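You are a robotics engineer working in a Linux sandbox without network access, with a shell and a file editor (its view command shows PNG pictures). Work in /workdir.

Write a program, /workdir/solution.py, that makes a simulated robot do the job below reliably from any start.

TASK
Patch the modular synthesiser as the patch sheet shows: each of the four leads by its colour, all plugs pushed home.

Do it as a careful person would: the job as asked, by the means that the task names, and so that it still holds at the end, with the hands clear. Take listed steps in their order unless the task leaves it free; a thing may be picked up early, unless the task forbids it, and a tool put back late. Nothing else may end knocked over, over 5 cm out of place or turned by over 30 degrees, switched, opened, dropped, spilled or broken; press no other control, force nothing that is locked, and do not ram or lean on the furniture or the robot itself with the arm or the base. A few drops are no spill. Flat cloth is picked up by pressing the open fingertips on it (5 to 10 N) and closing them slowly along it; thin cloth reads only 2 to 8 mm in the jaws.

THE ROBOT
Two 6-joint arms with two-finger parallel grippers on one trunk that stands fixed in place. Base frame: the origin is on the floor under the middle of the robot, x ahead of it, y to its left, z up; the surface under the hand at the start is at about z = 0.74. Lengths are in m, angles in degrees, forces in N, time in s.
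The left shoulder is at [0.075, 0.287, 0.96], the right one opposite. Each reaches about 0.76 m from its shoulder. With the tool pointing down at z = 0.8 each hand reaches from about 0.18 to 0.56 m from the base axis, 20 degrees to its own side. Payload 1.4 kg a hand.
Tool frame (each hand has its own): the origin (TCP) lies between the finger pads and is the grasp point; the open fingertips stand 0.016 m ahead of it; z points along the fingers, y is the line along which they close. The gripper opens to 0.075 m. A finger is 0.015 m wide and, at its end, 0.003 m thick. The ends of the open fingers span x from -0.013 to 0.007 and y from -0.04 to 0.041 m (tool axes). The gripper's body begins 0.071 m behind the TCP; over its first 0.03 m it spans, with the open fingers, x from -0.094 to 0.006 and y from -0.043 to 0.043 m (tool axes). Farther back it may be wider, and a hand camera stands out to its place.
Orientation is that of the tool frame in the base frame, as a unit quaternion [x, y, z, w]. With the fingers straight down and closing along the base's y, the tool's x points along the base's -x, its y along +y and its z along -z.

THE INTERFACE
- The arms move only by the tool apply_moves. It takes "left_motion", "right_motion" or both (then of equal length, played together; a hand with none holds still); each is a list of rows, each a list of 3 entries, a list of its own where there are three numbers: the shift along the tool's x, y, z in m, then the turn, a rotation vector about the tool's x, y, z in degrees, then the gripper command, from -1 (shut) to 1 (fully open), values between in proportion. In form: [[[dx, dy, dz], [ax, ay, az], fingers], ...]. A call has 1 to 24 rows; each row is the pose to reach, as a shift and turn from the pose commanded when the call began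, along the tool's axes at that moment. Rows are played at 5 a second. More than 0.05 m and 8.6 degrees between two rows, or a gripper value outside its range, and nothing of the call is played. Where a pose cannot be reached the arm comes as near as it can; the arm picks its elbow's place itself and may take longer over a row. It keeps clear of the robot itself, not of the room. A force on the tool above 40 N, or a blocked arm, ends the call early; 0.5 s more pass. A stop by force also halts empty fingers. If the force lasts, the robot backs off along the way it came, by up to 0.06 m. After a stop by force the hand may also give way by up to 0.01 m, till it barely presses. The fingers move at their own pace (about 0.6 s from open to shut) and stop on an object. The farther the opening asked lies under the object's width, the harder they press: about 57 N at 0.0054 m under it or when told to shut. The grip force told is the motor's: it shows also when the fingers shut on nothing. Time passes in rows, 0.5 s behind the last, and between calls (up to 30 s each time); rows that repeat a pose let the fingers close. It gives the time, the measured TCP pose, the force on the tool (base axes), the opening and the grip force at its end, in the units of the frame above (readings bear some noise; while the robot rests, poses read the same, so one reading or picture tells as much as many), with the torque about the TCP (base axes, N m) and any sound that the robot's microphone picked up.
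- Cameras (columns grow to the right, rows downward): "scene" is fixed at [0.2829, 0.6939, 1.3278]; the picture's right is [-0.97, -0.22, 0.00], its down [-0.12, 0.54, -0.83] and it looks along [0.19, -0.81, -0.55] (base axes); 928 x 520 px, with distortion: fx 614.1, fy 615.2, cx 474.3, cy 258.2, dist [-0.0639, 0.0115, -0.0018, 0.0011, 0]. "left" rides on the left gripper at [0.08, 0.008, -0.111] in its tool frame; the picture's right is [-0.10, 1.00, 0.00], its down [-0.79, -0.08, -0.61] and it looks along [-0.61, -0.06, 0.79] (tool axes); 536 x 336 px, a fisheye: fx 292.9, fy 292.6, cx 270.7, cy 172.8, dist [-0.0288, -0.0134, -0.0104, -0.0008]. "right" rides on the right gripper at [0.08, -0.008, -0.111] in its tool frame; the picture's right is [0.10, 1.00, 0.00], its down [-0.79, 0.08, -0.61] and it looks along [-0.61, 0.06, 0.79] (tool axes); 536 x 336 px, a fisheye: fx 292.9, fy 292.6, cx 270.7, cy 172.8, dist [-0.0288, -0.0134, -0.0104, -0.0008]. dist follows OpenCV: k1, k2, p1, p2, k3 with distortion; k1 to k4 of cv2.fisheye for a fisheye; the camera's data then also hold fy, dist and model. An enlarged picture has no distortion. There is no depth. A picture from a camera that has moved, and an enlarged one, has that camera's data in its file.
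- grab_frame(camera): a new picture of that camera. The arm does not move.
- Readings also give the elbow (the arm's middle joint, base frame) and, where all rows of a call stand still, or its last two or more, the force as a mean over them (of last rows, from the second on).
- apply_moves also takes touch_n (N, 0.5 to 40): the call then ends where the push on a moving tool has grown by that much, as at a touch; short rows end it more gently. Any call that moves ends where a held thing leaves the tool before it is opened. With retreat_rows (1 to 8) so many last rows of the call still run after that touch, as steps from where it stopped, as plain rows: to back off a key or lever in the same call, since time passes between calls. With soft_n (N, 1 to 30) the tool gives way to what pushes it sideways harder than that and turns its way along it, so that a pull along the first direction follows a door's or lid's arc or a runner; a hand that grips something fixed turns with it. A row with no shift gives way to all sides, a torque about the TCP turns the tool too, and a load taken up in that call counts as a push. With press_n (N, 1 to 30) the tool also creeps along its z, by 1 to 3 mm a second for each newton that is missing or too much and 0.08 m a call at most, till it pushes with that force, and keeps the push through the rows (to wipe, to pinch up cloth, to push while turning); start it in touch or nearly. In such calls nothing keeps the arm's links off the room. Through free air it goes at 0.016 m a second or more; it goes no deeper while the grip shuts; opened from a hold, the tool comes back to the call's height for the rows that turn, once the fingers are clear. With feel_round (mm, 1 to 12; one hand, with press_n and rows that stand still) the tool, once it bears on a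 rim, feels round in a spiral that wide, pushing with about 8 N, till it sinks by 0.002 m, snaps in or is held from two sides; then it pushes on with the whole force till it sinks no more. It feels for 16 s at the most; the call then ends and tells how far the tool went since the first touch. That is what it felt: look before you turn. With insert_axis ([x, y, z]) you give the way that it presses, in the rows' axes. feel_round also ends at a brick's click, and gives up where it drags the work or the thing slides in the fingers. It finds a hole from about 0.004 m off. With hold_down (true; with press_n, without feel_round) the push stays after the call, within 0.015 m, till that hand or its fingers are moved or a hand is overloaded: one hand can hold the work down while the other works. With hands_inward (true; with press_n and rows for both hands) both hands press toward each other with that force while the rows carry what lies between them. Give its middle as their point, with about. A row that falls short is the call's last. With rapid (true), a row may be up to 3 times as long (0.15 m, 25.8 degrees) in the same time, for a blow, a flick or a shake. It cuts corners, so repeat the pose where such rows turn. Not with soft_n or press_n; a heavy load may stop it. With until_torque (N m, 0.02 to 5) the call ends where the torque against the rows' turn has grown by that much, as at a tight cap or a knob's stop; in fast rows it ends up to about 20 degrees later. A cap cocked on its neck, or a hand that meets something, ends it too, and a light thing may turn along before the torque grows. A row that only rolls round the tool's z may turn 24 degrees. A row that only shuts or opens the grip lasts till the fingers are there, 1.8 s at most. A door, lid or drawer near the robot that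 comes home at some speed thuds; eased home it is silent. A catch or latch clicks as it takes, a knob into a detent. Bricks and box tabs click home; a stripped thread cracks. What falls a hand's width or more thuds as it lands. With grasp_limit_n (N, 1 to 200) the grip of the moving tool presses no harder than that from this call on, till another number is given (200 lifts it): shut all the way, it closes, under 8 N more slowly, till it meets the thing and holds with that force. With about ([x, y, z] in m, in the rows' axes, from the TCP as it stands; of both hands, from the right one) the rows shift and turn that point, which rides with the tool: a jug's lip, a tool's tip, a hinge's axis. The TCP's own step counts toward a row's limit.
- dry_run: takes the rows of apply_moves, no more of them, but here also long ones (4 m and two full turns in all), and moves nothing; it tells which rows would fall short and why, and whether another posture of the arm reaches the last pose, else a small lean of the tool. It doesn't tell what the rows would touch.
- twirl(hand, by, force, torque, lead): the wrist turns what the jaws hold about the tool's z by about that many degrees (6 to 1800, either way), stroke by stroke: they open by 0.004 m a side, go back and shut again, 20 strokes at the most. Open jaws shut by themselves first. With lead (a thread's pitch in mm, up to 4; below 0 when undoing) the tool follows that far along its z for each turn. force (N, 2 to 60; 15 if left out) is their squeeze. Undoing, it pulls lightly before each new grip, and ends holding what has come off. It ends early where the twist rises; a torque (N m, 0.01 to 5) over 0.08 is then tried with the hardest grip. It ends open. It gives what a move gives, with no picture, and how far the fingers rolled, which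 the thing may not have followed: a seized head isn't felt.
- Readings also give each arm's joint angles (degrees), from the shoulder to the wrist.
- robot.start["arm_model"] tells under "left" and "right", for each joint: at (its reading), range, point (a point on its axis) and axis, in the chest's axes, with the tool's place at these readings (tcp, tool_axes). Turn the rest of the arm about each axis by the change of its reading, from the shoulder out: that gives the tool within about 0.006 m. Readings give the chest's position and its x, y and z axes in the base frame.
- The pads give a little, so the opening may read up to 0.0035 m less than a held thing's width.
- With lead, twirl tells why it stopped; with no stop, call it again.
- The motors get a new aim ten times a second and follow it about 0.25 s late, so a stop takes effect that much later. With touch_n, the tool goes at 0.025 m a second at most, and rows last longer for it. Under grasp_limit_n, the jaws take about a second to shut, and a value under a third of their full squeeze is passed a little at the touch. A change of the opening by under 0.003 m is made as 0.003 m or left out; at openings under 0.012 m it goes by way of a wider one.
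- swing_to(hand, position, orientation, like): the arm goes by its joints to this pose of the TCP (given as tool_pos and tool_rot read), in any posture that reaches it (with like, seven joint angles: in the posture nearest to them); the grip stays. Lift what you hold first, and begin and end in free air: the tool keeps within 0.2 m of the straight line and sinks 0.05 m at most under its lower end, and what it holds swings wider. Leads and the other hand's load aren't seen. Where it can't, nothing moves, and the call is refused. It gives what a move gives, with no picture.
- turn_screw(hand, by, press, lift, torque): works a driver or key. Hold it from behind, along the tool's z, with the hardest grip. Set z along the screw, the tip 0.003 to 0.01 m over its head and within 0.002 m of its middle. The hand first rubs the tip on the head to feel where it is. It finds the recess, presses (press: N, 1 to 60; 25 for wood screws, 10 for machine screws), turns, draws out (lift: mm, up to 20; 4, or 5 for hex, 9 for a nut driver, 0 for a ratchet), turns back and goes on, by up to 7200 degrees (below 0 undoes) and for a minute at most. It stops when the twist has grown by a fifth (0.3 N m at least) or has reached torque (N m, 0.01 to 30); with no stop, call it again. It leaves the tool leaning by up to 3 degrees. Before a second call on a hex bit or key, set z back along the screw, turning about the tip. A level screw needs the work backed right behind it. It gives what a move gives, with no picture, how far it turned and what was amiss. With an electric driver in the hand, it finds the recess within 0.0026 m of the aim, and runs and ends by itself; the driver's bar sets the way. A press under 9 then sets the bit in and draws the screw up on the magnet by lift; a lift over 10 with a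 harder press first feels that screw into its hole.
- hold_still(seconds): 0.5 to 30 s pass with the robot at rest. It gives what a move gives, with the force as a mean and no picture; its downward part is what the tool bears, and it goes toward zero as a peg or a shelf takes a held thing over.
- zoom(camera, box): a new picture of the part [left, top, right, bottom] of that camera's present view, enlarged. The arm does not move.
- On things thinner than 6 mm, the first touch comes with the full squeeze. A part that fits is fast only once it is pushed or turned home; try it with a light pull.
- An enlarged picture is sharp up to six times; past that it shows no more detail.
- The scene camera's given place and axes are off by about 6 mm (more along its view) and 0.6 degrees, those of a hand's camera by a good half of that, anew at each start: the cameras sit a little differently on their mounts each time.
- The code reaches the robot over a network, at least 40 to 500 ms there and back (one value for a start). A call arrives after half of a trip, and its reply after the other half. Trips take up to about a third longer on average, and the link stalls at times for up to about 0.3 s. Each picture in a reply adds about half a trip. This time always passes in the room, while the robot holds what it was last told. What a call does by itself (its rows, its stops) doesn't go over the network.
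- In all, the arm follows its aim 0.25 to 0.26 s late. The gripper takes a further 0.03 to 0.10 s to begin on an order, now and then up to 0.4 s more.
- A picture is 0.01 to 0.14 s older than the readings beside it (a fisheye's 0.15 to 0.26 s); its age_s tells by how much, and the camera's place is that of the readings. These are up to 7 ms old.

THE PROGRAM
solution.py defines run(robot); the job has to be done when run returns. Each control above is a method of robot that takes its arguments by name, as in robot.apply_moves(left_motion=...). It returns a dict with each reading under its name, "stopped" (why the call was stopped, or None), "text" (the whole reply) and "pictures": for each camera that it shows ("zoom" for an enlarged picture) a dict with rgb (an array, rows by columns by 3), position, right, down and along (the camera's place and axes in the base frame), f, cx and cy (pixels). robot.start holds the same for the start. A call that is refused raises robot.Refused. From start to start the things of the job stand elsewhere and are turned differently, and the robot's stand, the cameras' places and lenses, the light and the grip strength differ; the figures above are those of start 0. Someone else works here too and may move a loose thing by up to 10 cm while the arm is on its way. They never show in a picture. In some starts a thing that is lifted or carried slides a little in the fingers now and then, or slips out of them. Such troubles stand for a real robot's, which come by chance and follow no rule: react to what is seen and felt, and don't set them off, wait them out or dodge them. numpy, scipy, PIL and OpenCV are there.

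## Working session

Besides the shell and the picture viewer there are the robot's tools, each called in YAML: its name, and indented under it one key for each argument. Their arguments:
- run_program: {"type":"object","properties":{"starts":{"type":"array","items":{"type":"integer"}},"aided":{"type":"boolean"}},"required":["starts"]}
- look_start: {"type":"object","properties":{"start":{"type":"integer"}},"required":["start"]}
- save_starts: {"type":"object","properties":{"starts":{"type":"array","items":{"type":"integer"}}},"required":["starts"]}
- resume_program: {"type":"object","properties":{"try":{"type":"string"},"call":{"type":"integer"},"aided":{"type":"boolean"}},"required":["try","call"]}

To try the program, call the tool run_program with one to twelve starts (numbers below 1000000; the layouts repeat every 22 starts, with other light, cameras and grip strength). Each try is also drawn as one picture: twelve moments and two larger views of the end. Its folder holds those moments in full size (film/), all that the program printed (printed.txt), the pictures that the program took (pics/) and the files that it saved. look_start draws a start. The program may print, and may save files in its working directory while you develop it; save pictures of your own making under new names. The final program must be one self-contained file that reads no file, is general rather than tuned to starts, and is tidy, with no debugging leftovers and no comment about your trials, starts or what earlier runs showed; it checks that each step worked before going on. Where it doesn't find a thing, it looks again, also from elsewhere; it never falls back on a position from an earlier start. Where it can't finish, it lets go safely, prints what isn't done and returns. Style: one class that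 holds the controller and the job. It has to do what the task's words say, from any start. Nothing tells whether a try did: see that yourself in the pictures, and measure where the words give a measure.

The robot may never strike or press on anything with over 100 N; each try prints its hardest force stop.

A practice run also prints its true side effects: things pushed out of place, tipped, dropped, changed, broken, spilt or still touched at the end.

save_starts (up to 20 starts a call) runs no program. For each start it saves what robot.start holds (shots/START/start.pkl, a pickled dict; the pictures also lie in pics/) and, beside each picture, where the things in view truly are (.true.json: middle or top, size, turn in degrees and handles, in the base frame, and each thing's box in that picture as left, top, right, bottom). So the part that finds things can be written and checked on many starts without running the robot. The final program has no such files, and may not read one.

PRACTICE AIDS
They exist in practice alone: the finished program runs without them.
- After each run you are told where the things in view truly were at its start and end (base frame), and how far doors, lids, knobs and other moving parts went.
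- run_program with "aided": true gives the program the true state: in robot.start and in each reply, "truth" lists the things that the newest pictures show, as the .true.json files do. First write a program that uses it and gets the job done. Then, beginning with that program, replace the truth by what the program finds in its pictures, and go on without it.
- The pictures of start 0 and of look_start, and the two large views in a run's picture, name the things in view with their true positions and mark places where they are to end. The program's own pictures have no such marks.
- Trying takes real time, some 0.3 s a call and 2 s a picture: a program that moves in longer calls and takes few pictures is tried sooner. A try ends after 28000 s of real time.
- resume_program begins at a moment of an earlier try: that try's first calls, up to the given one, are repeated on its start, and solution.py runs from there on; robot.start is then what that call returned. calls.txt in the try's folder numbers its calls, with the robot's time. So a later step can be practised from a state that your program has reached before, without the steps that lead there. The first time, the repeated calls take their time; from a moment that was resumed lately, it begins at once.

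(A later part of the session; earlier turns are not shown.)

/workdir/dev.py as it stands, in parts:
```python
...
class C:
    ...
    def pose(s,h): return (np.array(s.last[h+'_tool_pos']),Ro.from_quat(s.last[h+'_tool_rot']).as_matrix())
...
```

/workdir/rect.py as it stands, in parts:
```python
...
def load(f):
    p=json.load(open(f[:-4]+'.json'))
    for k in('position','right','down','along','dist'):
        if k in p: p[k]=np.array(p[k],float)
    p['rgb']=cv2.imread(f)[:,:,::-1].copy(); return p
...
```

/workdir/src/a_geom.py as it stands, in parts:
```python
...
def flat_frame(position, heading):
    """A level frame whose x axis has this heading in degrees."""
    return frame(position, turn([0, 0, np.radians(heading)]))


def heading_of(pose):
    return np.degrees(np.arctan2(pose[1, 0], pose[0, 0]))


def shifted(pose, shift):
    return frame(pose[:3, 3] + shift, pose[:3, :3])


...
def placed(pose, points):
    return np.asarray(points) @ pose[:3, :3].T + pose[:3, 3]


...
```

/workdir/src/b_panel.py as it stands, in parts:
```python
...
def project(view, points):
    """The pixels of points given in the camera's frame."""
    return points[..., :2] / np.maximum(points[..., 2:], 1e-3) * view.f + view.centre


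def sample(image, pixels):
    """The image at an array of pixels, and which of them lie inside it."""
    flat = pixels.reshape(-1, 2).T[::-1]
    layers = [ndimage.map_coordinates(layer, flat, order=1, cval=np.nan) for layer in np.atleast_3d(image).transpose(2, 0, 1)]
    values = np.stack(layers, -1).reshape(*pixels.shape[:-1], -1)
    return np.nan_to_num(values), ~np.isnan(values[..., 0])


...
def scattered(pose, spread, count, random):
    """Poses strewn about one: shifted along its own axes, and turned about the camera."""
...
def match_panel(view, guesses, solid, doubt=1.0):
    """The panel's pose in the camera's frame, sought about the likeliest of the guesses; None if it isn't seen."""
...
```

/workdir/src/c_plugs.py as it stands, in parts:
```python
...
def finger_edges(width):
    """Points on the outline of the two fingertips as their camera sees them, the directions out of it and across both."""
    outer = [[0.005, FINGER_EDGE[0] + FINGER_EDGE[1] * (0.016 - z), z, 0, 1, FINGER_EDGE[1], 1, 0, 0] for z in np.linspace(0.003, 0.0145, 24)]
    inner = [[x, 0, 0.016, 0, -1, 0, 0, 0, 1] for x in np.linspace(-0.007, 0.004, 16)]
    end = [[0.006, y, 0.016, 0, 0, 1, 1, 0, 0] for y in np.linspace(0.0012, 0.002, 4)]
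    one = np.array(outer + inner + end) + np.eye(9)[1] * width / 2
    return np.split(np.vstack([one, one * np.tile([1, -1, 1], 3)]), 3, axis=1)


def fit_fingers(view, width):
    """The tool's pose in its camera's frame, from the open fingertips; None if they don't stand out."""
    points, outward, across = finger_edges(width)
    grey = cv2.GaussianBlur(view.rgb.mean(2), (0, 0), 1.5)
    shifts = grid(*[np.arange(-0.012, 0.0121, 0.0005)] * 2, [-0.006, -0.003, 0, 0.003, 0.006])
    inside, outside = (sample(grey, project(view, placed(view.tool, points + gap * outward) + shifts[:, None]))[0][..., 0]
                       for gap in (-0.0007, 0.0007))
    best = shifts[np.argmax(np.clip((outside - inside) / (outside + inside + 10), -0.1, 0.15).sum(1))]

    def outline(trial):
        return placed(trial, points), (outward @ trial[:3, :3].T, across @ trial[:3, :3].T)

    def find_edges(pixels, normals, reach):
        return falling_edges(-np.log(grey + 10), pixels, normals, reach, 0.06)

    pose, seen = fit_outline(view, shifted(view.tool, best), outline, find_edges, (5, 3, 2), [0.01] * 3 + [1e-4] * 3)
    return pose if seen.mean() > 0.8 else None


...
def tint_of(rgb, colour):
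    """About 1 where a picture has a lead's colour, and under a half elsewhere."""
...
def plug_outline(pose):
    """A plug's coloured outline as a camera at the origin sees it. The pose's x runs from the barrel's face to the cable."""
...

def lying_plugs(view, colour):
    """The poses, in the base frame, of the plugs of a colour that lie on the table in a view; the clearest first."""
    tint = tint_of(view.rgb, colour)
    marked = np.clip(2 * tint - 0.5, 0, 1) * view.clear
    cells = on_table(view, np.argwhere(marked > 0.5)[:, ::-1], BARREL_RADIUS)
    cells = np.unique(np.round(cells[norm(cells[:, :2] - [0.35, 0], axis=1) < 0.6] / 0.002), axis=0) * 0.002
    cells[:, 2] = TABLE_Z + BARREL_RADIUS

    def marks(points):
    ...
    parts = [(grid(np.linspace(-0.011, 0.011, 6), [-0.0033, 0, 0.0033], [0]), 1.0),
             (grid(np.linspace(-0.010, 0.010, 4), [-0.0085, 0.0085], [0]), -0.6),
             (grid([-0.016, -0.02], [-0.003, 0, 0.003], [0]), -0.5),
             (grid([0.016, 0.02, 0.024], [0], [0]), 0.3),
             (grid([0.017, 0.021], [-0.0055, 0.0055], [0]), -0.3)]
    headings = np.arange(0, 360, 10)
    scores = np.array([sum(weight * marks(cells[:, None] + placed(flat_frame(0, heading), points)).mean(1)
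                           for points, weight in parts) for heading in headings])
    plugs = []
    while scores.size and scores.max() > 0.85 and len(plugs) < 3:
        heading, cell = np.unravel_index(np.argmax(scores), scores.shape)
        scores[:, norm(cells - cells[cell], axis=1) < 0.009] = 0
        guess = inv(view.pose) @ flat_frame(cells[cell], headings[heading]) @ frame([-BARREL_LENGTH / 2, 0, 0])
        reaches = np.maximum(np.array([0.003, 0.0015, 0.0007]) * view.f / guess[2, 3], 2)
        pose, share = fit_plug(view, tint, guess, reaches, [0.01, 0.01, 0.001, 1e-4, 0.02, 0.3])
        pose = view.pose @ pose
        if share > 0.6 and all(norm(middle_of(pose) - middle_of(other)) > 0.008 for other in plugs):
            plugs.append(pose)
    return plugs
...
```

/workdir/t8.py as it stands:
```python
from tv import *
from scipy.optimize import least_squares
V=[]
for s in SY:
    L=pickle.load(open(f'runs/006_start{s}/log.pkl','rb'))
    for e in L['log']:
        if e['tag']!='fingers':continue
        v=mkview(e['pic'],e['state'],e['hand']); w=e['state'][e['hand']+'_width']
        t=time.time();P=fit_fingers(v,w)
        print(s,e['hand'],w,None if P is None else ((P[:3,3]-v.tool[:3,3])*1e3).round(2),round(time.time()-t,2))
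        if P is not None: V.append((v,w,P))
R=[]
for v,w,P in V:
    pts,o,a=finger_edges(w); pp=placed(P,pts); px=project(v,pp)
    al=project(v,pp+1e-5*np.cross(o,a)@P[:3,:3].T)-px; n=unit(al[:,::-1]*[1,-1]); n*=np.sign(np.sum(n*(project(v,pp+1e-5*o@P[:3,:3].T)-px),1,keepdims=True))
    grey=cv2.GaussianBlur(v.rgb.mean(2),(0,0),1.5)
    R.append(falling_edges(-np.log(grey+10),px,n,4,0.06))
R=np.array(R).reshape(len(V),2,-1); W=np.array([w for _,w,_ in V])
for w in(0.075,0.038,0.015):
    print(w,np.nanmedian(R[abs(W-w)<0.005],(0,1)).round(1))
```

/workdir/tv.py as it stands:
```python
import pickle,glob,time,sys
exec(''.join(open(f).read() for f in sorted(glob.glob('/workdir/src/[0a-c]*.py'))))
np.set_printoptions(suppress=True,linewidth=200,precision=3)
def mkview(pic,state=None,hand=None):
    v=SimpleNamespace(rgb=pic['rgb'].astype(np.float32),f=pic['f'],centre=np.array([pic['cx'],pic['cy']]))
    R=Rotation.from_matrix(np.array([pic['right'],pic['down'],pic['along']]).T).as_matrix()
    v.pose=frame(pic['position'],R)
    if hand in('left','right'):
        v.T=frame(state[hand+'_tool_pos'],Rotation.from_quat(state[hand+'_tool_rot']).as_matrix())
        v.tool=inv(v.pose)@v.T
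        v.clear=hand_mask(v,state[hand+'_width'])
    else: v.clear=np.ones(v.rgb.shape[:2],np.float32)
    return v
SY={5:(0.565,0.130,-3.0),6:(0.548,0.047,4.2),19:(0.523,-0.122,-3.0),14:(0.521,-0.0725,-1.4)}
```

```bash
cd /workdir; cat > t9.py <<'E'
from tv import *
for s,h in((14,'left'),(14,'right'),(6,'right'),(5,'right')):
  L=pickle.load(open(f'runs/006_start{s}/log.pkl','rb'))
  for e in L['log']:
    if e['tag']!='fingers' or e['hand']!=h:continue
    v=mkview(e['pic'],e['state'],e['hand']); w=e['state'][e['hand']+'_width']
    if w<0.03 or (s in(5,6) and w>0.05): continue
    g=cv2.GaussianBlur(v.rgb.mean(2),(0,0),0.8)
    tips=[];cs=[]
    for sg in(-1,1):
        p=project(v,placed(v.tool,[0.006,sg*(w/2+0.0015),0.016])).astype(int)
        x0,y0=max(0,p[0]-90),p[1]-24
        c=g[y0:y0+130,x0:p[0]+90]
        bg=np.median(c[:30]); m=(c<bg*0.8).astype(np.uint8)
        lab,n=ndimage.label(m); m=lab==np.argmax(np.bincount(lab.ravel())[1:])+1
        ys,xs=np.nonzero(m); top=ys.min(); tips.append([x0+xs[ys<=top+2].mean(),y0+top-0.5])
        cs.append([(y0+y,x0+xs[ys==y].min()-0.5,x0+xs[ys==y].max()+0.5) for y in range(top+4,top+90,8) if (ys==y).any()])
    from scipy.optimize import least_squares
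    M=np.array([[0.006,sg*(w/2+0.0016),0.016] for sg in(-1,1)])
    d=least_squares(lambda d:(project(v,placed(v.tool,M)+d)-tips).ravel(),np.zeros(3),x_scale=1e-3).x
    C=inv(shifted(v.tool,d))
    print(s,h,w,(d*1e3).round(1))
    for sg,c in zip((-1,1),cs):
        o=[];i=[]
        for y,a,b in c:
            ray=lambda x:C[:3,:3]@np.r_[(np.array([x,y])-v.centre)/v.f,1]
            r=ray(a if sg<0 else b); P=C[:3,3]+r*(0.005-C[0,3])/r[0]; o.append(((0.016-P[2])*1e3,(abs(P[1])-w/2)*1e3))
            r=ray(b if sg<0 else a); P=C[:3,3]+r*(sg*w/2-C[1,3])/r[1]; P2=C[:3,3]+r*(0.016-C[2,3])/r[2]; i.append((P2[0]*1e3,(abs(P2[1])-w/2)*1e3))
        print('  outer',' '.join('%.1f:%.1f'%k for k in o)); print('  inner',' '.join('%.1f:%.1f'%k for k in i))
E
python t9.py
```

```text
14 left 0.075 [ 1.8  1.4 -2.3]
  outer 0.5:3.3 3.3:3.8 6.0:4.2 8.5:4.8 11.1:5.1 13.6:5.4 15.9:6.0 18.3:6.3 20.5:6.8 22.7:7.1 24.9:7.5
  inner 4.4:0.2 2.5:0.0 0.6:0.1 -1.4:-0.0 -3.4:0.0 -5.4:0.1 -7.4:0.4 -9.4:0.9 -11.4:1.4 -13.5:1.7 -15.7:2.2
  outer -0.5:3.1 2.5:3.7 5.5:4.3 8.4:4.8 11.1:5.2 13.8:5.7 16.4:6.2 18.9:6.7 21.2:6.1 23.4:5.5 25.6:4.9
  inner 5.6:-0.4 3.9:-0.5 2.1:-0.4 0.3:-0.5 -1.5:-0.4 -3.4:-0.4 -5.3:-0.3 -7.2:-0.0 -9.2:0.3 -11.2:0.6 -13.3:1.0
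14 left 0.038 [ 1.9  1.6 -2.1]
  outer 0.2:3.4 3.0:3.9 5.7:4.3 8.3:4.8 10.8:5.4 13.3:5.8 15.7:6.2 18.1:6.5 20.4:6.9 22.6:7.3 24.7:7.6
  inner 4.5:0.2 2.7:0.1 0.8:0.1 -1.1:-0.0 -3.0:0.1 -5.0:0.0 -7.0:0.2 -9.0:0.5 -11.0:0.6 -13.1:1.0 -15.2:1.1
  outer -0.3:2.8 2.7:3.3 5.6:3.9 8.5:4.6 11.2:5.1 13.9:5.5 16.4:5.8 18.9:6.5 21.3:6.9 23.7:7.3 26.0:7.9
  inner 5.5:-0.3 3.7:-0.3 1.9:-0.3 0.1:-0.4 -1.8:-0.4 -3.7:-0.4 -5.6:-0.3 -7.6:-0.1 -9.6:0.1 -11.6:0.1 -13.6:0.2
14 right 0.075 [2.  0.6 3.5]
  outer 0.1:3.2 3.2:3.7 6.2:4.4 9.1:5.0 12.0:5.4 14.7:5.8 17.3:6.4 19.9:6.8 22.4:7.2 24.8:7.7 27.2:8.6
  inner 5.3:-0.3 3.5:-0.2 1.6:-0.3 -0.3:-0.2 -2.2:-0.3 -4.1:-0.2 -6.1:-0.1 -8.1:0.2 -10.2:0.5 -12.3:0.8 -14.4:1.1
  outer 0.1:3.5 2.9:4.1 5.7:4.5 8.3:5.1 11.0:5.4 13.5:6.0 16.0:6.3 18.4:6.6 20.8:7.1 23.0:7.6 25.3:7.9
  inner 4.6:0.1 2.7:-0.0 0.7:0.1 -1.3:-0.1 -3.4:0.0 -5.4:0.1 -7.5:0.6 -9.6:0.9 -11.7:1.4 -13.9:1.9 -16.1:2.5
14 right 0.038 [1.7 0.3 3.2]
  outer -0.1:2.8 3.0:3.3 6.0:3.9 8.9:4.5 11.7:5.0 14.4:5.6 17.0:6.0 19.6:6.5 22.1:7.0 24.5:7.3 26.8:8.0
  inner 5.3:-0.1 3.5:-0.2 1.6:-0.2 -0.3:-0.2 -2.2:-0.3 -4.2:-0.1 -6.2:-0.2 -8.2:-0.0 -10.3:-0.1 -12.4:0.1 -14.6:0.3
  outer 0.1:3.6 3.0:3.8 5.8:4.5 8.5:4.9 11.1:5.3 13.7:5.7 16.1:6.3 18.6:6.6 20.9:7.0 23.2:7.4 25.4:7.9
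  inner 4.6:0.2 2.7:0.1 0.7:0.1 -1.2:0.2 -3.3:0.1 -5.3:0.1 -7.4:0.4 -9.5:0.6 -11.6:0.9 -13.7:1.1 -15.9:1.5
6 right 0.0381 [ 1.6 -5.4  3.9]
  outer 0.2:3.3 3.5:4.0 6.7:4.6 9.7:5.2 12.7:5.8 15.5:6.3 18.3:6.9 21.0:7.4 23.6:7.9 26.1:8.6 28.6:9.5
  inner 5.2:-0.0 3.4:0.1 1.5:0.1 -0.3:0.0 -2.2:-0.1 -4.2:0.1 -6.1:0.0 -8.1:0.2 -10.1:0.3 -12.2:0.3 -14.3:0.4
  outer -0.2:3.6 2.9:4.0 5.8:4.4 8.7:5.0 11.4:5.5 14.1:5.9 16.8:6.2 19.3:6.7 21.7:7.2 24.1:7.5 26.4:8.2
  inner 4.8:0.2 2.9:0.1 1.0:0.1 -1.0:0.0 -2.9:0.2 -4.9:0.1 -6.9:0.2 -9.0:0.6 -11.0:1.0 -13.1:1.1 -15.2:1.5
5 right 0.0381 [ 2.2 -6.4 42.6]
  outer -8.5:16.2 -5.1:12.0
  inner 12.5:-12.5 9.2:-2.0
  outer 11.1:2.0 14.5:2.6 17.8:3.2 21.0:3.7 24.1:4.3 27.1:4.8 30.1:5.3 32.9:5.8 35.7:6.3 38.4:6.7 41.1:7.2
  inner -2.4:0.2 -4.9:0.1 -7.4:-0.0 -10.0:0.1 -12.6:0.0 -15.3:-0.1 -17.9:0.4 -20.6:0.5 -23.3:1.0 -26.1:1.2 -29.0:1.6
```

```bash
cd /workdir; sed -i 's/^FINGER_EDGE = .*/FINGER_EDGE = [0.0033, 0.185]/; s/np.linspace(0.003, 0.0145, 24)/np.linspace(0.001, 0.015, 20)/; s/np.linspace(-0.007, 0.004, 16)/np.linspace(-0.005, 0.004, 16)/' src/c_plugs.py; python t8.py
```

```text
5 left 0.0749 [ 1.05 -0.02  5.07] 0.15
5 left 0.0381 None 0.11
5 left 0.015 None 0.11
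5 right 0.0749 None 0.11
5 right 0.0381 [-4.46  4.03 -6.18] 0.11
5 right 0.015 [-4.54  4.62 -6.91] 0.11
6 left 0.075 None 0.11
6 left 0.0381 None 0.11
6 left 0.015 [-2.16 -2.03 -0.79] 0.1
6 right 0.075 None 0.1
6 right 0.0381 [ 1.68 -5.18  3.06] 0.11
6 right 0.015 [ 1.94 -5.04  3.47] 0.11
19 left 0.075 [-0.95  4.85  4.71] 0.1
19 left 0.038 None 0.1
19 left 0.015 None 0.11
19 right 0.075 [-1.08 -2.39 -7.24] 0.11
19 right 0.038 [-1.12 -2.18 -7.25] 0.11
19 right 0.015 None 0.11
14 left 0.075 None 0.11
14 left 0.038 [ 1.72  1.77 -1.53] 0.1
14 left 0.015 [ 1.58  1.82 -0.78] 0.1
14 right 0.075 None 0.1
14 right 0.038 [2.02 0.52 3.44] 0.11
14 right 0.015 [2.   0.61 4.6 ] 0.11
0.075 [-0.2 -0.3 -0.3 -0.2 -0.1 -0.1 -0.1 -0.  -0.   0.   0.1  0.1  0.1  0.2  0.2  0.2  0.2  0.2  0.3  0.3 -0.4 -0.1  0.   0.   0.   0.1  0.1  0.  -0.   0.   0.   0.   0.   0.   0.1  0.  -1.3 -0.3 -0.1
 -0.2]
0.038 [-0.3 -0.2 -0.2 -0.2 -0.2 -0.1 -0.1 -0.1 -0.  -0.  -0.1  0.   0.   0.1  0.1  0.1  0.   0.1  0.1  0.2 -0.2 -0.1 -0.   0.   0.   0.   0.   0.  -0.  -0.  -0.1 -0.1 -0.1 -0.1 -0.1 -0.   0.5  1.2  1.3
  1.2]
0.015 [-0.2 -0.2 -0.1 -0.1 -0.1 -0.1 -0.1 -0.1 -0.1 -0.1 -0.  -0.   0.   0.1  0.1  0.1  0.1  0.1  0.1  0.1 -0.3 -0.2 -0.1 -0.  -0.  -0.  -0.  -0.1 -0.1 -0.1 -0.1 -0.1 -0.1 -0.1 -0.1 -0.   1.   1.7  1.9
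  1.9]
```

```bash
cd /workdir; cat > t8b.py <<'E'
from tv import *
import types
old=fit_outline
def spy(view,pose,outline,fe,reaches,spread):
    p,seen=old(view,pose,outline,fe,reaches,spread)
    print('   coarse',((pose[:3,3]-view.tool[:3,3])*1e3).round(1),'fit',((p[:3,3]-view.tool[:3,3])*1e3).round(1),''.join('#' if k else '.' for k in seen))
    return p,seen
fit_outline=spy
for s in SY:
    L=pickle.load(open(f'runs/006_start{s}/log.pkl','rb'))
    for e in L['log']:
        if e['tag']!='fingers':continue
        v=mkview(e['pic'],e['state'],e['hand']); w=e['state'][e['hand']+'_width']
        print(s,e['hand'],w,end='');P=fit_fingers(v,w)
E
python t8b.py
```

```text
5 left 0.07495 left 0.03815 left 0.0155 right 0.07495 right 0.03815 right 0.0156 left 0.0756 left 0.03816 left 0.0156 right 0.0756 right 0.03816 right 0.01519 left 0.07519 left 0.03819 left 0.01519 right 0.07519 right 0.03819 right 0.01514 left 0.07514 left 0.03814 left 0.01514 right 0.07514 right 0.03814 right 0.015
```

```bash
cd /workdir; sed -i 's/^fit_outline=spy/import tv; tv.fit_outline=spy/' t8b.py; python t8b.py
```

```text
5 left 0.0749   coarse [1. 0. 6.] fit [ 1.  -0.   5.1] ############################################################################.###
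5 left 0.0381   coarse [ 1.  -0.5  6. ] fit [ 0.9 -0.3  6.5] ####################................##..########################################
5 left 0.015   coarse [1. 0. 3.] fit [1.3 0.4 3.8] ....................################....####################################....
5 right 0.0749   coarse [-4.5  4.  -6. ] fit [-4.3  4.2 -7.5] ########################################.......#############....................
5 right 0.0381   coarse [-4.5  3.5 -6. ] fit [-4.5  4.  -6.2] ########################################################################........
5 right 0.015   coarse [-4.5  4.  -6. ] fit [-4.5  4.6 -6.9] ####################################....####################....############....
6 left 0.075   coarse [-2.5 -1.5 -3. ] fit [-2.4 -1.6 -3.3] ####################..#########..###.#######################................####
6 left 0.0381   coarse [-2. -2. -3.] fit [-2.1 -1.9 -3.1] ....................############################################################
6 left 0.015   coarse [-2.5 -2.   0. ] fit [-2.2 -2.  -0.8] ###########################.........############################################
6 right 0.075   coarse [ 2.  -5.5  3. ] fit [ 1.9 -5.6  3.3] ....................################....########################################
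6 right 0.0381   coarse [ 1.5 -5.5  3. ] fit [ 1.7 -5.2  3.1] ############################################################################....
6 right 0.015   coarse [ 2.  -5.5  3. ] fit [ 1.9 -5.   3.5] #####################################...####################################....
19 left 0.075   coarse [-1.  5.  6.] fit [-1.   4.9  4.7] ####################..######......##.###########################################
19 left 0.038   coarse [-1.  5.  6.] fit [-1.3  5.   5.7] ####################.................###########################################
19 left 0.015   coarse [-1.5  5.   6. ] fit [-1.3  5.3  6.1] ######..........################....#...####################################....
19 right 0.075   coarse [-1.5 -2.5 -6. ] fit [-1.1 -2.4 -7.2] ####################################.......##############...################.###
19 right 0.038   coarse [-1.5 -2.5 -6. ] fit [-1.1 -2.2 -7.3] #########################################################################.......
19 right 0.015   coarse [-1.5 -2.5 -6. ] fit [-1.1 -1.9 -7.2] ####################################....####################.........#######....
14 left 0.075   coarse [ 1.5  2.  -3. ] fit [ 1.8  1.7 -2.6] #####################...................####################################....
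14 left 0.038   coarse [1.5 1.5 0. ] fit [ 1.7  1.8 -1.5] ####################################....########################################
14 left 0.015   coarse [1.5 1.5 0. ] fit [ 1.6  1.8 -0.8] ####################################....#####################################...
14 right 0.075   coarse [2.  0.5 3. ] fit [2.1 0.6 3.1] ####################################....#####################...................
14 right 0.038   coarse [2.  0.5 3. ] fit [2.  0.5 3.4] ############################################################################....
14 right 0.015   coarse [2. 0. 6.] fit [2.  0.6 4.6] ######################################..####################################....
```

```bash
cd /workdir; sed -i 's/(5, 3, 2), \[0.01\] \* 3 + \[1e-4\] \* 3)/(6, 4, 3, 2), [0.01] * 3 + [0.015] * 3)/; s/^FINGER_EDGE = .*/FINGER_EDGE = [0.00333, 0.178]/' src/c_plugs.py; sed -i "s/,''.join/,np.degrees(turn_vector(p[:3,:3]@view.tool[:3,:3].T)).round(1),''.join/" t8b.py; python t8b.py
```

```text
5 left 0.0749   coarse [1. 0. 6.] fit [ 1.  -0.   5.1] [0.1 0.  0.1] ############################################################################..##
5 left 0.0381   coarse [ 1.  -0.5  6. ] fit [1.  0.1 5.4] [0.1 0.  0.5] ####################################....########################################
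5 left 0.015   coarse [1. 0. 3.] fit [1.3 0.3 3.8] [ 0.1 -0.1 -0.1] ....................################....####################################....
5 right 0.0749   coarse [-4.5  4.  -6. ] fit [-4.2  3.9 -6.8] [-0.1 -0.1  0.3] ########################################.....###############.............###.###
5 right 0.0381   coarse [-4.5  3.5 -6. ] fit [-4.5  3.9 -6. ] [0.1 0.1 0.3] ########################################################################....#...
5 right 0.015   coarse [-4.5  4.  -6. ] fit [-4.5  4.7 -7.4] [ 0.  -0.2 -0.1] ####################################....####################..##############....
6 left 0.075   coarse [-2.5 -1.5 -3. ] fit [-2.2 -1.7 -3.1] [ 0.1 -0.   0.4] #####################################...####################################....
6 left 0.0381   coarse [-2. -2. -3.] fit [-2.2 -1.6 -2.9] [0.1 0.2 0.6] ####################################....########################################
6 left 0.015   coarse [-2.5 -2.   0. ] fit [-2.2 -1.9 -1.4] [0.  0.2 0. ] ##############################......############################################
6 right 0.075   coarse [ 2.  -5.5  3. ] fit [ 1.8 -5.6  3.6] [-0.   0.1  0.4] ####################################.#######################################..##
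6 right 0.0381   coarse [ 1.5 -5.5  3. ] fit [ 1.6 -5.4  3.5] [-0.   0.4  0.3] #############################################################################...
6 right 0.015   coarse [ 2.  -5.5  3. ] fit [ 1.8 -5.2  4.1] [-0.   0.5  0.2] #####################################...#####################################...
19 left 0.075   coarse [-1.  5.  3.] fit [-0.9  4.9  4.5] [0.1 0.1 0.3] ############################################################################.###
19 left 0.038   coarse [-1.  5.  6.] fit [-1.2  5.4  4.4] [0.2 0.  0.5] ###############.####################....########################################
19 left 0.015   coarse [-1.5  5.   6. ] fit [-1.3  5.4  5.1] [0.1 0.1 0.1] #######.............#################...####################################....
19 right 0.075   coarse [-1.5 -2.5 -6. ] fit [-1.1 -2.4 -7.3] [-0.  -0.   0.1] ####################################..#....###############.#################.###
19 right 0.038   coarse [-1.5 -2.5 -6. ] fit [-1.1 -2.2 -7.3] [ 0.1 -0.1  0. ] ########################################################################....#...
19 right 0.015   coarse [-1.5 -2.5 -6. ] fit [-1.1 -1.6 -8.4] [ 0.  -0.3 -0.3] ####################################....####################..##############....
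14 left 0.075   coarse [ 1.5  2.  -3. ] fit [ 1.7  1.4 -2. ] [ 0.1 -0.  -0.3] ############################################################################....
14 left 0.038   coarse [1.5 1.5 0. ] fit [ 1.7  1.7 -1.6] [-0. -0.  0.] ####################################....########################################
14 left 0.015   coarse [1.5 1.5 0. ] fit [ 1.6  2.1 -2.1] [0.1 0.2 0.1] ####################################....####################################....
14 right 0.075   coarse [2.  0.5 3. ] fit [2.2 0.4 3.5] [-0.1  0.   0.3] ####################################.##.####################################.###
14 right 0.038   coarse [2.  0.5 3. ] fit [2.  0.4 3.5] [0.  0.1 0.2] #############################################################################...
14 right 0.015   coarse [2. 0. 6.] fit [2.  0.5 4.7] [0.  0.3 0. ] #############################################################################...
```

```bash
cd /workdir; sed -i 's/end = \[\[0.006, y, 0.016,/end = [[0.006, y, 0.0163,/; s/seen.mean() > 0.8 else None/seen.mean() > 0.7 else None/' src/c_plugs.py; cat > t10.py <<'E'
from tv import *
ims=[]
for s in SY:
    L=pickle.load(open(f'runs/006_start{s}/log.pkl','rb'))
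    S=flat_frame([*SY[s][:2],PANEL_Z],SY[s][2])
    T={c:[] for c in COLOURS}
    for e in L['log']:
        for t in e['truth'] or []:
            if 'plug' in t['name'] and t['centre'] not in [k['centre'] for k in T[t['name'].split()[0]]]: T[t['name'].split()[0]].append(t)
    for i,e in enumerate(L['log']):
        if e['tag'] not in('panel','table') or e['pic']['f']>400:continue
        v=mkview(e['pic'],e['state'],e['hand'])
        P=match_panel(v,scattered(inv(v.pose)@S,[0.003,0.01,0.05],1500,np.random.default_rng(1)),True)
        if P is not None: v.pose=S@inv(P)
        im=(v.rgb*(0.6+0.4*v.clear[...,None])).astype(np.uint8); t0=time.time(); out=[]
        for c in COLOURS:
            for p in lying_plugs(v,c):
                cen=placed(p,[0.010,0,0]); t=min(T[c],key=lambda t:norm(t['centre']-cen))
                out.append('%s(%.0f %.0f %.0f|%.0f)'%(c[0],*((cen-t['centre'])*1e3),(heading_of(p)-t['yaw']-90+180)%360-180))
                for q in project(v,plug_outline(inv(v.pose)@p)[0]): cv2.circle(im,tuple(np.clip(q,-99,999).round().astype(int)),0,(255,0,255),-1)
        print(s,i,e['hand'][0],'cal' if P is not None else 'raw','%.1fs'%(time.time()-t0),*out)
        ims.append(im)
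pickle.dump(ims,open('/tmp/ims.pkl','wb'))
cv2.imwrite('view/m.png',np.vstack([np.hstack([i[:400] for i in ims[k:k+3]]) for k in (16,19,22,32)])[:,:,::-1])
E
python t10.py
```

```text
5 2 l cal 0.2s r(1 1 0|1) r(1 1 0|0) b(0 1 0|0) g(1 0 0|-1) g(2 0 0|-1)
5 3 l cal 0.1s b(-1 1 0|-0)
5 4 l cal 0.1s r(-1 1 0|-1) b(-1 1 0|4) b(-1 1 0|-1)Traceback (most recent call last):
  File "/workdir/t10.py", line 17, in <module>
    for p in lying_plugs(v,c):
             ~~~~~~~~~~~^^^^^
  File "<string>", line 408, in lying_plugs
  File "<string>", line 408, in <genexpr>
  File "<string>", line 399, in marks
  File "<string>", line 105, in sample
ValueError: cannot reshape array of size 0 into shape (0,18,newaxis)
```

View /workdir/view/m.png

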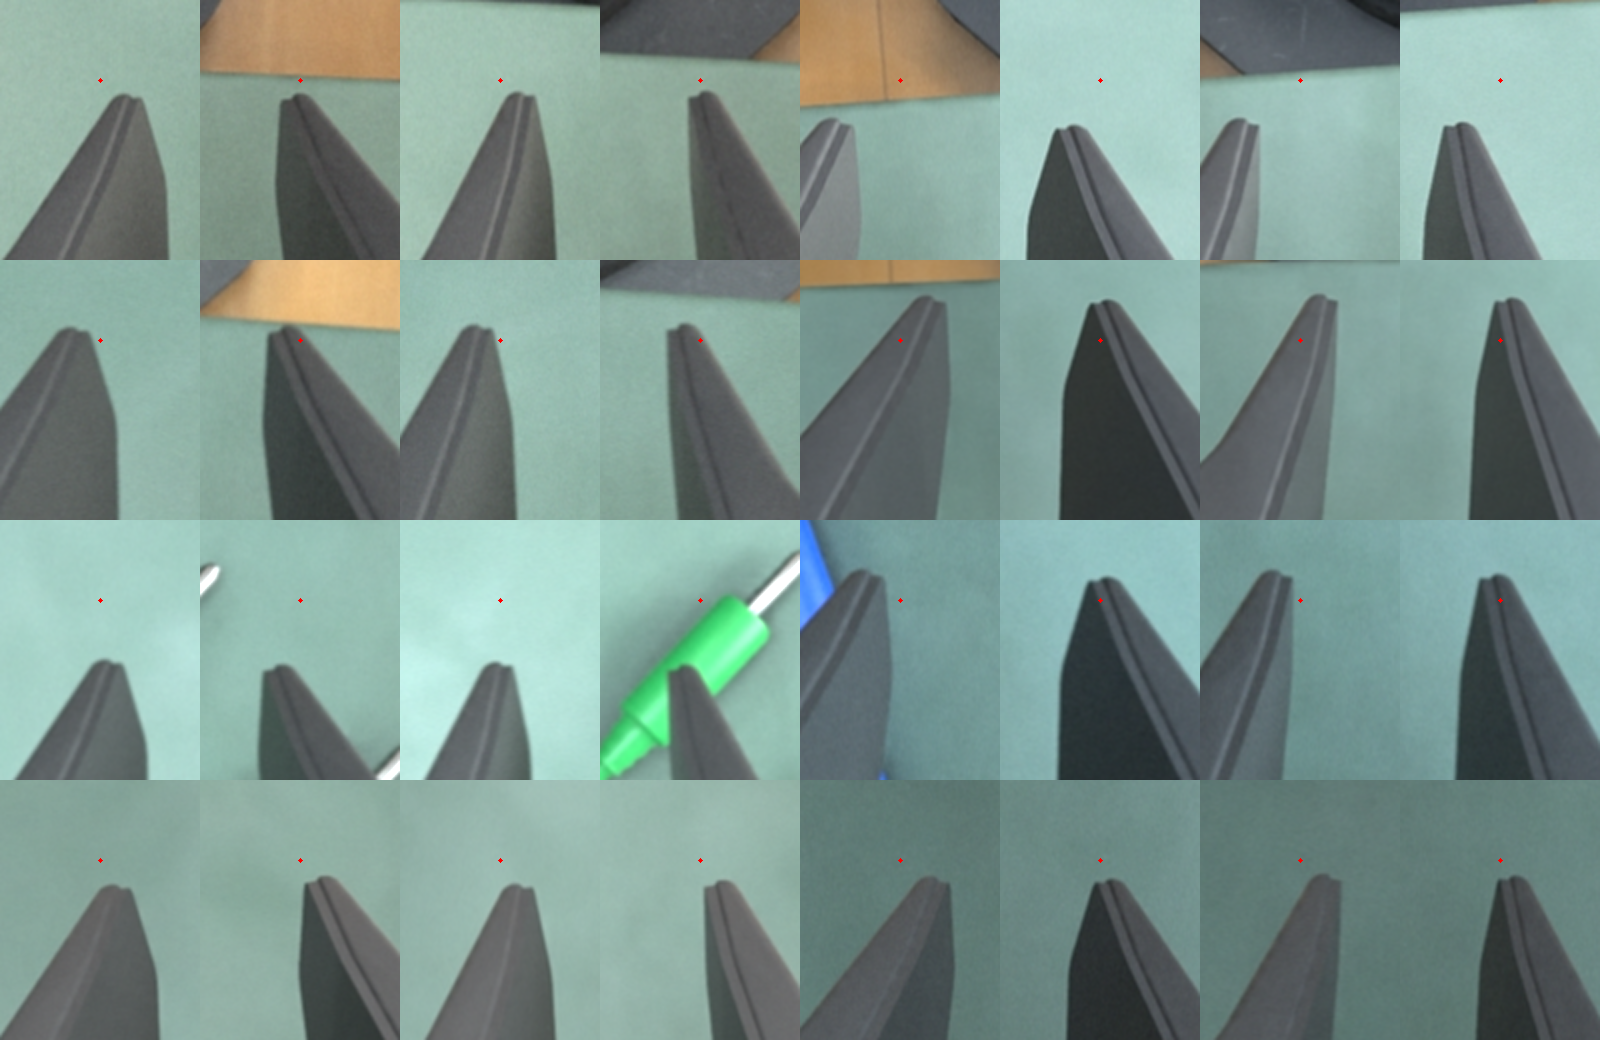

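```bash
cd /workdir; sed -i 's/values = np.stack(layers, -1).reshape(\*pixels.shape\[:-1\], -1)/values = np.stack(layers, -1).reshape(*pixels.shape[:-1], len(layers))/' src/b_panel.py; python t10.py
```

```text
5 2 l cal 0.2s r(1 1 0|1) r(1 1 0|0) b(0 1 0|0) g(1 0 0|-1) g(2 0 0|-1)
5 3 l cal 0.1s b(-1 1 0|-0)
5 4 l cal 0.1s r(-1 1 0|-1) b(-1 1 0|4) b(-1 1 0|-1)
5 5 l cal 0.1s
5 10 l cal 0.1s
5 11 l cal 0.2s r(0 1 0|-0) b(-1 1 0|4)
5 12 l raw 0.2s r(-4 -9 0|3) r(-3 -7 0|3) b(2 -5 0|2) b(-0 -5 0|3) g(-11 -13 0|2)
5 13 l raw 0.3s b(-3 -1 0|2)
5 17 r cal 0.2s b(1 -0 0|3) b(2 -1 0|4)
5 18 r cal 0.2s b(-0 1 0|0)
5 19 r raw 0.1s b(3 6 0|1) b(2 3 0|0)
5 20 r cal 0.1s
5 25 r cal 0.1s
5 26 r cal 0.2s r(-1 3 0|5) b(-0 0 0|3) b(-1 1 0|4) y(-1 -1 0|1) y(-0 -2 0|1)
5 27 r raw 0.3s r(3 5 0|-0) b(2 2 0|-1) y(-1 -5 0|-0)
5 28 r raw 0.2s y(0 -7 0|-1)
6 2 l cal 0.2s r(0 3 0|-2) r(1 2 0|-0) b(-0 0 0|2) g(2 3 0|-1)
6 3 l cal 0.1s r(1 0 0|-1) r(1 1 0|-1) b(0 0 0|0)
6 4 l cal 0.2s r(1 0 0|-2) r(0 1 0|1) b(-0 1 0|3)
6 5 l cal 0.1s
6 10 l cal 0.1s b(381 255 0|83)
6 11 l cal 0.2s r(1 0 0|-2) r(1 -0 0|-1) b(1 1 0|1) b(1 -1 0|2)
6 12 l raw 0.2s g(-7 2 0|5) g(-8 1 0|0)
6 13 l raw 0.2s
6 17 r cal 0.2s r(1 1 0|-1) b(1 1 0|-1) b(0 1 0|-0) y(1 -1 0|-0)
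6 18 r cal 0.1s b(-0 1 0|-0) b(-0 1 0|-0)
6 19 r cal 0.2s b(-1 1 0|-1) b(-1 1 0|-0)
6 20 r cal 0.1s
6 25 r cal 0.1s
6 26 r cal 0.2s r(-1 -1 0|4) b(1 1 0|0) b(1 1 0|-0) y(2 0 0|1)
6 27 r raw 0.3s r(4 16 0|-3) b(-7 13 0|-5)
6 28 r raw 0.2s b(-10 8 0|-5)
19 2 l cal 0.2s r(2 -1 -1|-2) r(2 0 0|2) r(436 120 -1|72) b(439 161 0|75) y(476 311 0|48) y(478 332 0|-131) g(5 -2 0|-2) g(5 -0 0|-2) g(436 -115 0|127)
19 3 l cal 0.2s r(1 0 0|2) r(437 120 -1|64) b(440 179 0|-117) g(435 -114 0|126) g(437 -95 0|-65)
19 4 l raw 0.2s r(-3 0 0|2) r(-4 0 -1|1)
19 5 l cal 0.1s
19 10 l cal 0.1s
19 11 l cal 0.3s r(-5 2 0|2)
19 12 l raw 0.2s r(-3 -1 0|-1) r(-5 -0 -1|1) g(2 0 0|-4) g(1 2 0|-4)
19 13 l raw 0.2s r(-5 -2 -1|0) b(-6 -2 0|-2) g(2 -0 0|-3)
19 17 r cal 0.2s r(1 0 -1|0) r(1 1 0|-1) g(-0 2 0|-2)
19 18 r cal 0.1s r(-0 0 -1|-1)
19 19 r cal 0.1s r(-0 1 -1|-0) r(-0 0 0|1)
19 20 r cal 0.1s
19 25 r raw 0.2s b(409 170 0|-119) y(470 298 0|47) y(473 315 0|-133) g(406 -92 0|-68) g(404 -106 0|112)
19 26 r cal 0.1s r(1 1 0|1) b(446 188 0|68)
19 27 r raw 0.3s r(-12 -11 -1|-1) r(-11 -10 0|-1) g(-7 -5 0|-4) g(-9 -2 0|-3)
19 28 r raw 0.2s g(-3 -3 0|-4) g(-5 -0 0|-4)
14 2 l cal 0.2s r(1 -1 0|0) r(1 -0 0|-0) b(1 -0 0|-3) b(359 206 0|89) b(357 222 0|-91) y(461 333 0|-83) y(462 312 0|103) g(1 -0 0|-1) g(2 -0 0|-1) g(385 -113 0|-42)
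14 3 l cal 0.2s r(1 -1 0|0) r(1 -0 0|1) b(358 206 0|89) b(357 223 0|-91) y(461 313 0|99) y(460 336 0|-81) g(385 -130 0|137) g(384 -111 0|-51)
14 4 l cal 0.2s r(1 -1 0|1) r(1 -0 0|1) g(1 -1 0|-0) g(2 -1 0|-0)
14 5 l cal 0.1s
14 10 l cal 0.1s b(364 205 0|91)
14 11 l cal 0.2s r(2 -1 0|3) r(1 -0 0|1) g(1 0 0|-2) g(2 -0 0|0)
14 12 l raw 0.2s r(2 -7 0|1) g(0 -8 0|-0)
14 13 l raw 0.1s
14 17 r cal 0.2s r(1 0 0|-1) r(1 -0 0|0) b(1 -1 0|-0) b(1 -0 0|-0) y(-0 -1 0|-1)
14 18 r cal 0.2s r(0 -0 0|0) r(0 0 0|-1) b(0 -0 0|-2)
14 19 r cal 0.2s r(0 1 0|-1) r(-0 0 0|-0) b(-0 -0 0|-1) b(0 -1 0|-0)
14 20 r cal 0.1s
14 25 r cal 0.1s
14 26 r cal 0.2s r(1 0 0|-1) r(1 0 0|2) b(1 -1 0|0) b(1 0 0|-2) g(1 1 0|-3)
14 27 r raw 0.2s b(-0 18 0|1) b(-1 15 0|1) y(-2 -21 0|-1) y(2 19 0|-0)
14 28 r raw 0.2s b(-3 16 0|1)
```

View /workdir/view/m.png

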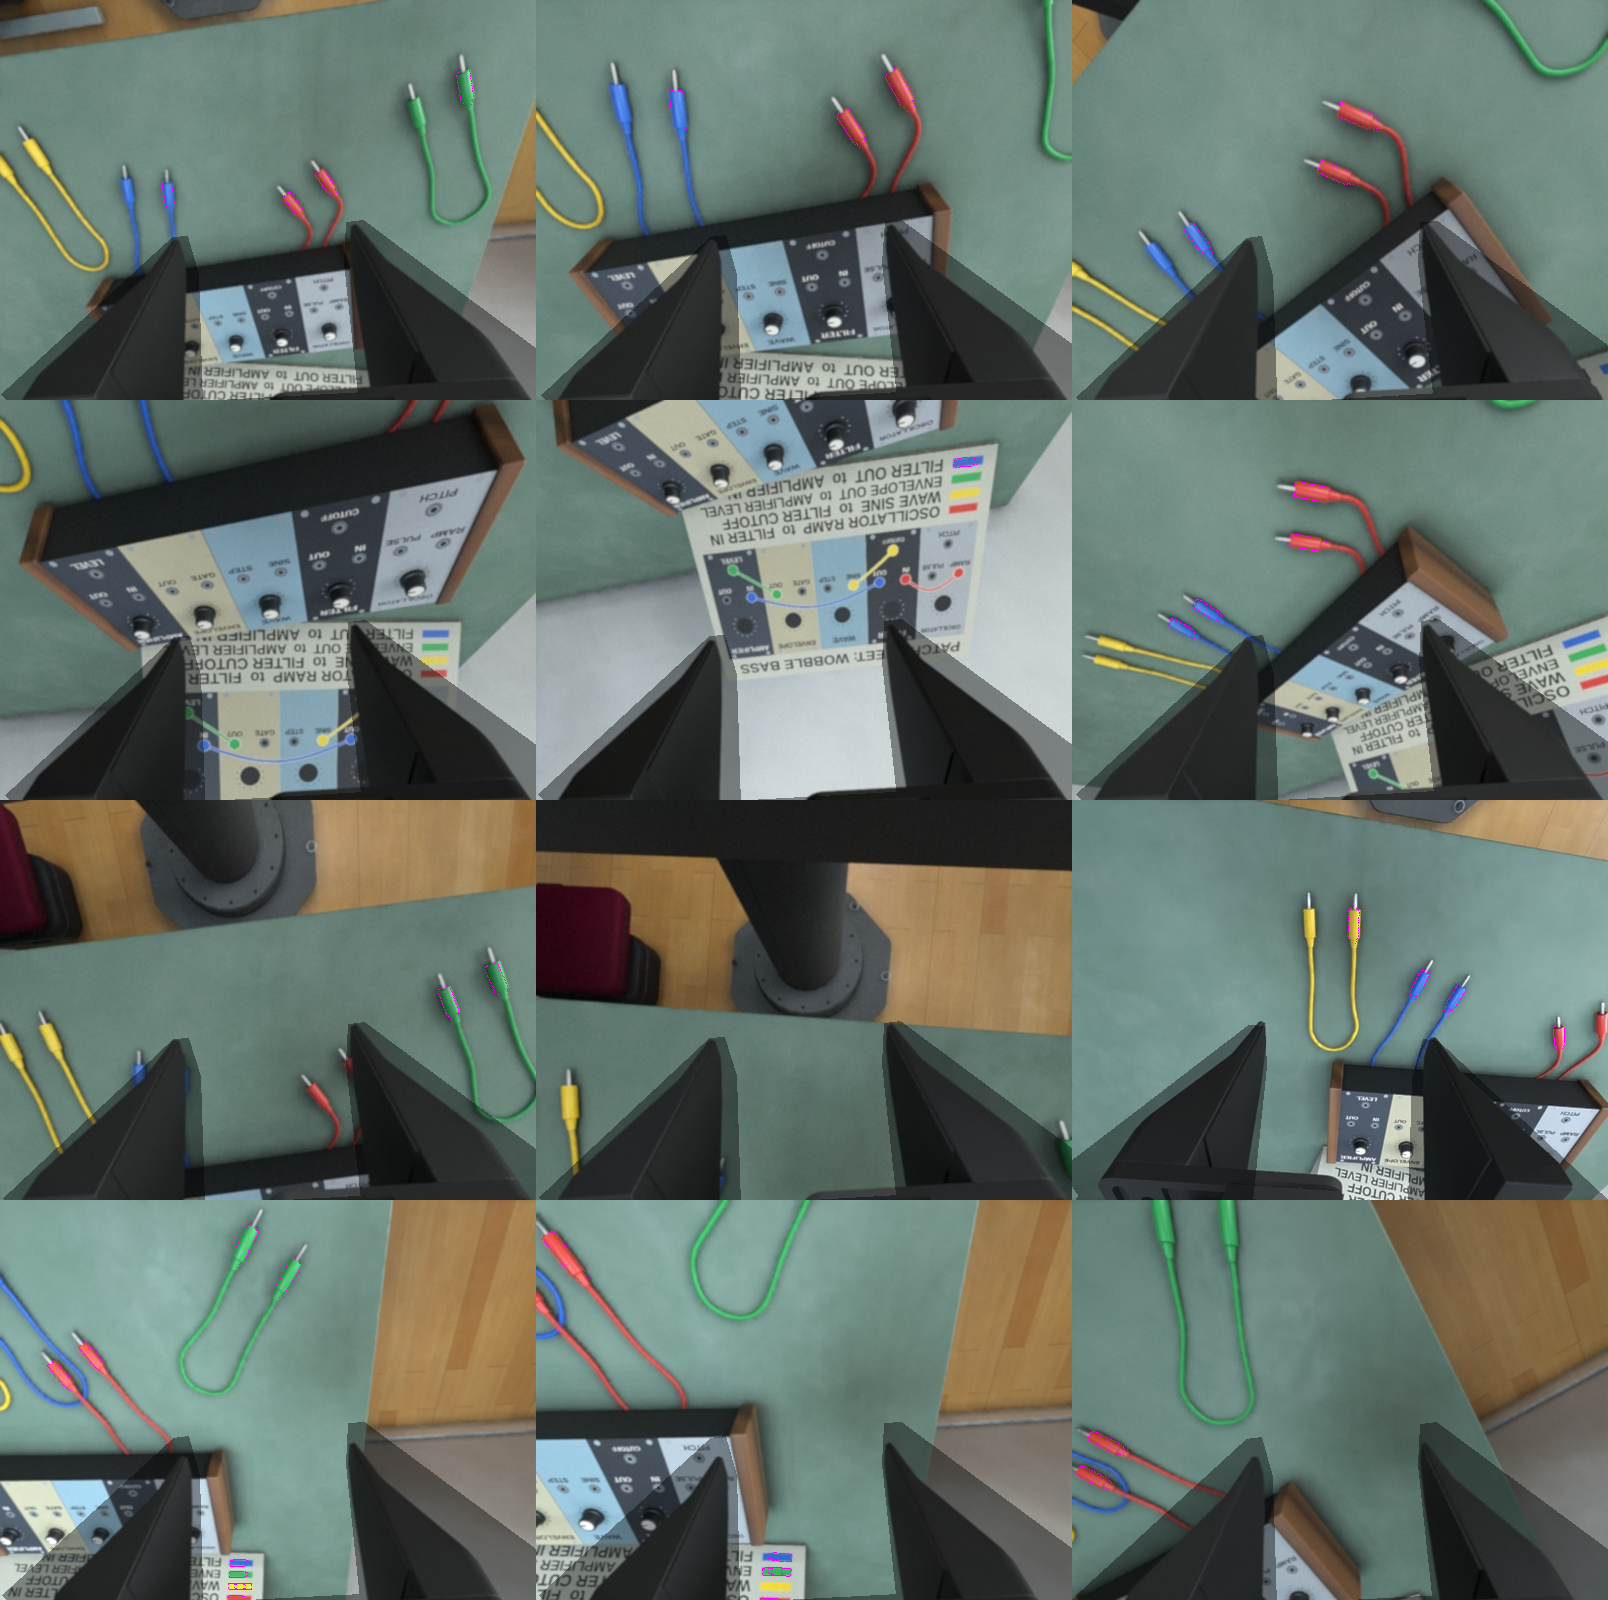

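```bash
cd /workdir; cat > t11.py <<'E'
from tv import *
import tv
old=tv.fit_plug
def spy(*a):
    r=old(*a); print('   fit share %.2f'%r[1],(a[0].pose@r[0])[:3,3]); return r
tv.fit_plug=spy
src=open('src/c_plugs.py').read().replace("    plugs = []\n","    plugs = []\n    print(colour,len(cells),np.sort(scores.max(0))[::-1][:12].round(2) if scores.size else 0)\n")
exec(src[src.index('def lying_plugs'):],tv.__dict__)
for s,i in((6,2),(6,3),(6,17),(5,2)):
    L=pickle.load(open(f'runs/006_start{s}/log.pkl','rb')); e=L['log'][i]
    S=flat_frame([*SY[s][:2],PANEL_Z],SY[s][2])
    v=mkview(e['pic'],e['state'],e['hand'])
    P=match_panel(v,scattered(inv(v.pose)@S,[0.003,0.01,0.05],1500,np.random.default_rng(1)),True)
    v.pose=S@inv(P); print(s,i)
    for c in COLOURS: tv.lying_plugs(v,c)
    if i==3:
        cv2.imwrite('view/m.png',cv2.resize(np.hstack([np.clip(tint_of(v.rgb,'blue')[30:180,40:190]*200,0,255)[...,None].repeat(3,2),v.rgb[30:180,40:190,::-1]]).astype(np.uint8),None,fx=5,fy=5,interpolation=0))
E
python t11.py
```

```text
6 2
red 76 [1.18 1.17 1.16 1.16 1.12 1.09 1.08 1.05 1.04 1.02 1.02 1.02]
   fit share 0.60 [0.402 0.131 0.745]
   fit share 0.60 [0.38  0.167 0.745]
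blue 109 [1.27 1.25 1.23 1.21 1.2  1.15 1.15 1.12 1.12 1.12 1.1  1.1 ]
   fit share 0.59 [ 0.363 -0.039  0.745]
   fit share 0.72 [0.372 0.004 0.745]
yellow 93 [1.13 1.11 1.05 1.04 1.03 1.02 1.01 1.01 1.01 0.99 0.98 0.96]
   fit share 0.55 [ 0.313 -0.123  0.745]
   fit share 0.57 [ 0.326 -0.161  0.745]
   fit share 0.41 [ 0.361 -0.164  0.745]
green 92 [1.2  1.19 1.17 1.13 1.13 1.12 1.11 1.11 1.1  1.08 1.08 1.06]
   fit share 0.66 [0.304 0.298 0.745]
   fit share 0.57 [0.322 0.256 0.745]
   fit share 0.43 [0.338 0.315 0.745]
   fit share 0.41 [0.355 0.274 0.745]
6 3
red 79 [1.2  1.2  1.18 1.16 1.16 1.15 1.14 1.1  1.07 1.05 1.05 1.03]
   fit share 0.62 [0.402 0.129 0.745]
   fit share 0.64 [0.379 0.167 0.745]
blue 111 [1.27 1.26 1.24 1.23 1.22 1.19 1.17 1.16 1.16 1.14 1.1  1.09]
   fit share 0.60 [0.373 0.004 0.745]
   fit share 0.52 [ 0.363 -0.039  0.745]
   fit share 0.36 [ 0.402 -0.043  0.745]
yellow 0 0
green 0 0
6 17
red 68 [1.21 1.16 1.12 1.12 1.05 1.04 1.03 1.02 1.   1.   1.   1.  ]
   fit share 0.71 [0.403 0.13  0.745]
   fit share 0.53 [0.38  0.168 0.745]
   fit share 0.41 [0.434 0.153 0.745]
   fit share 0.38 [0.412 0.192 0.745]
blue 105 [1.28 1.28 1.27 1.21 1.19 1.18 1.17 1.17 1.16 1.13 1.12 1.08]
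   fit share 1.00 [0.373 0.005 0.745]
   fit share 1.00 [ 0.363 -0.038  0.745]
   fit share 0.50 [ 0.399 -0.043  0.745]
   fit share 0.55 [0.409 0.    0.745]
yellow 78 [1.2  1.15 1.15 1.13 1.13 1.09 1.08 1.07 1.06 1.06 1.04 1.04]
   fit share 0.60 [ 0.315 -0.122  0.745]
   fit share 0.59 [ 0.32  -0.165  0.745]
green 0 0
5 2
red 73 [1.2  1.19 1.17 1.13 1.13 1.12 1.07 1.03 1.03 1.03 1.01 1.01]
   fit share 0.64 [0.306 0.197 0.745]
   fit share 0.60 [0.318 0.155 0.745]
blue 96 [1.13 1.12 1.11 1.08 1.08 1.07 1.07 1.01 1.01 1.   0.99 0.99]
   fit share 0.59 [0.344 0.032 0.745]
   fit share 0.60 [0.338 0.076 0.745]
   fit share 0.40 [0.496 0.087 0.745]
yellow 24 [0.73 0.72 0.72 0.72 0.71 0.7  0.65 0.65 0.65 0.65 0.65 0.64]
green 140 [1.27 1.26 1.25 1.24 1.19 1.18 1.14 1.11 1.11 1.09 1.03 1.02]
   fit share 0.84 [0.345 0.347 0.745]
   fit share 0.83 [0.367 0.385 0.745]
   fit share 0.50 [0.378 0.332 0.745]
```

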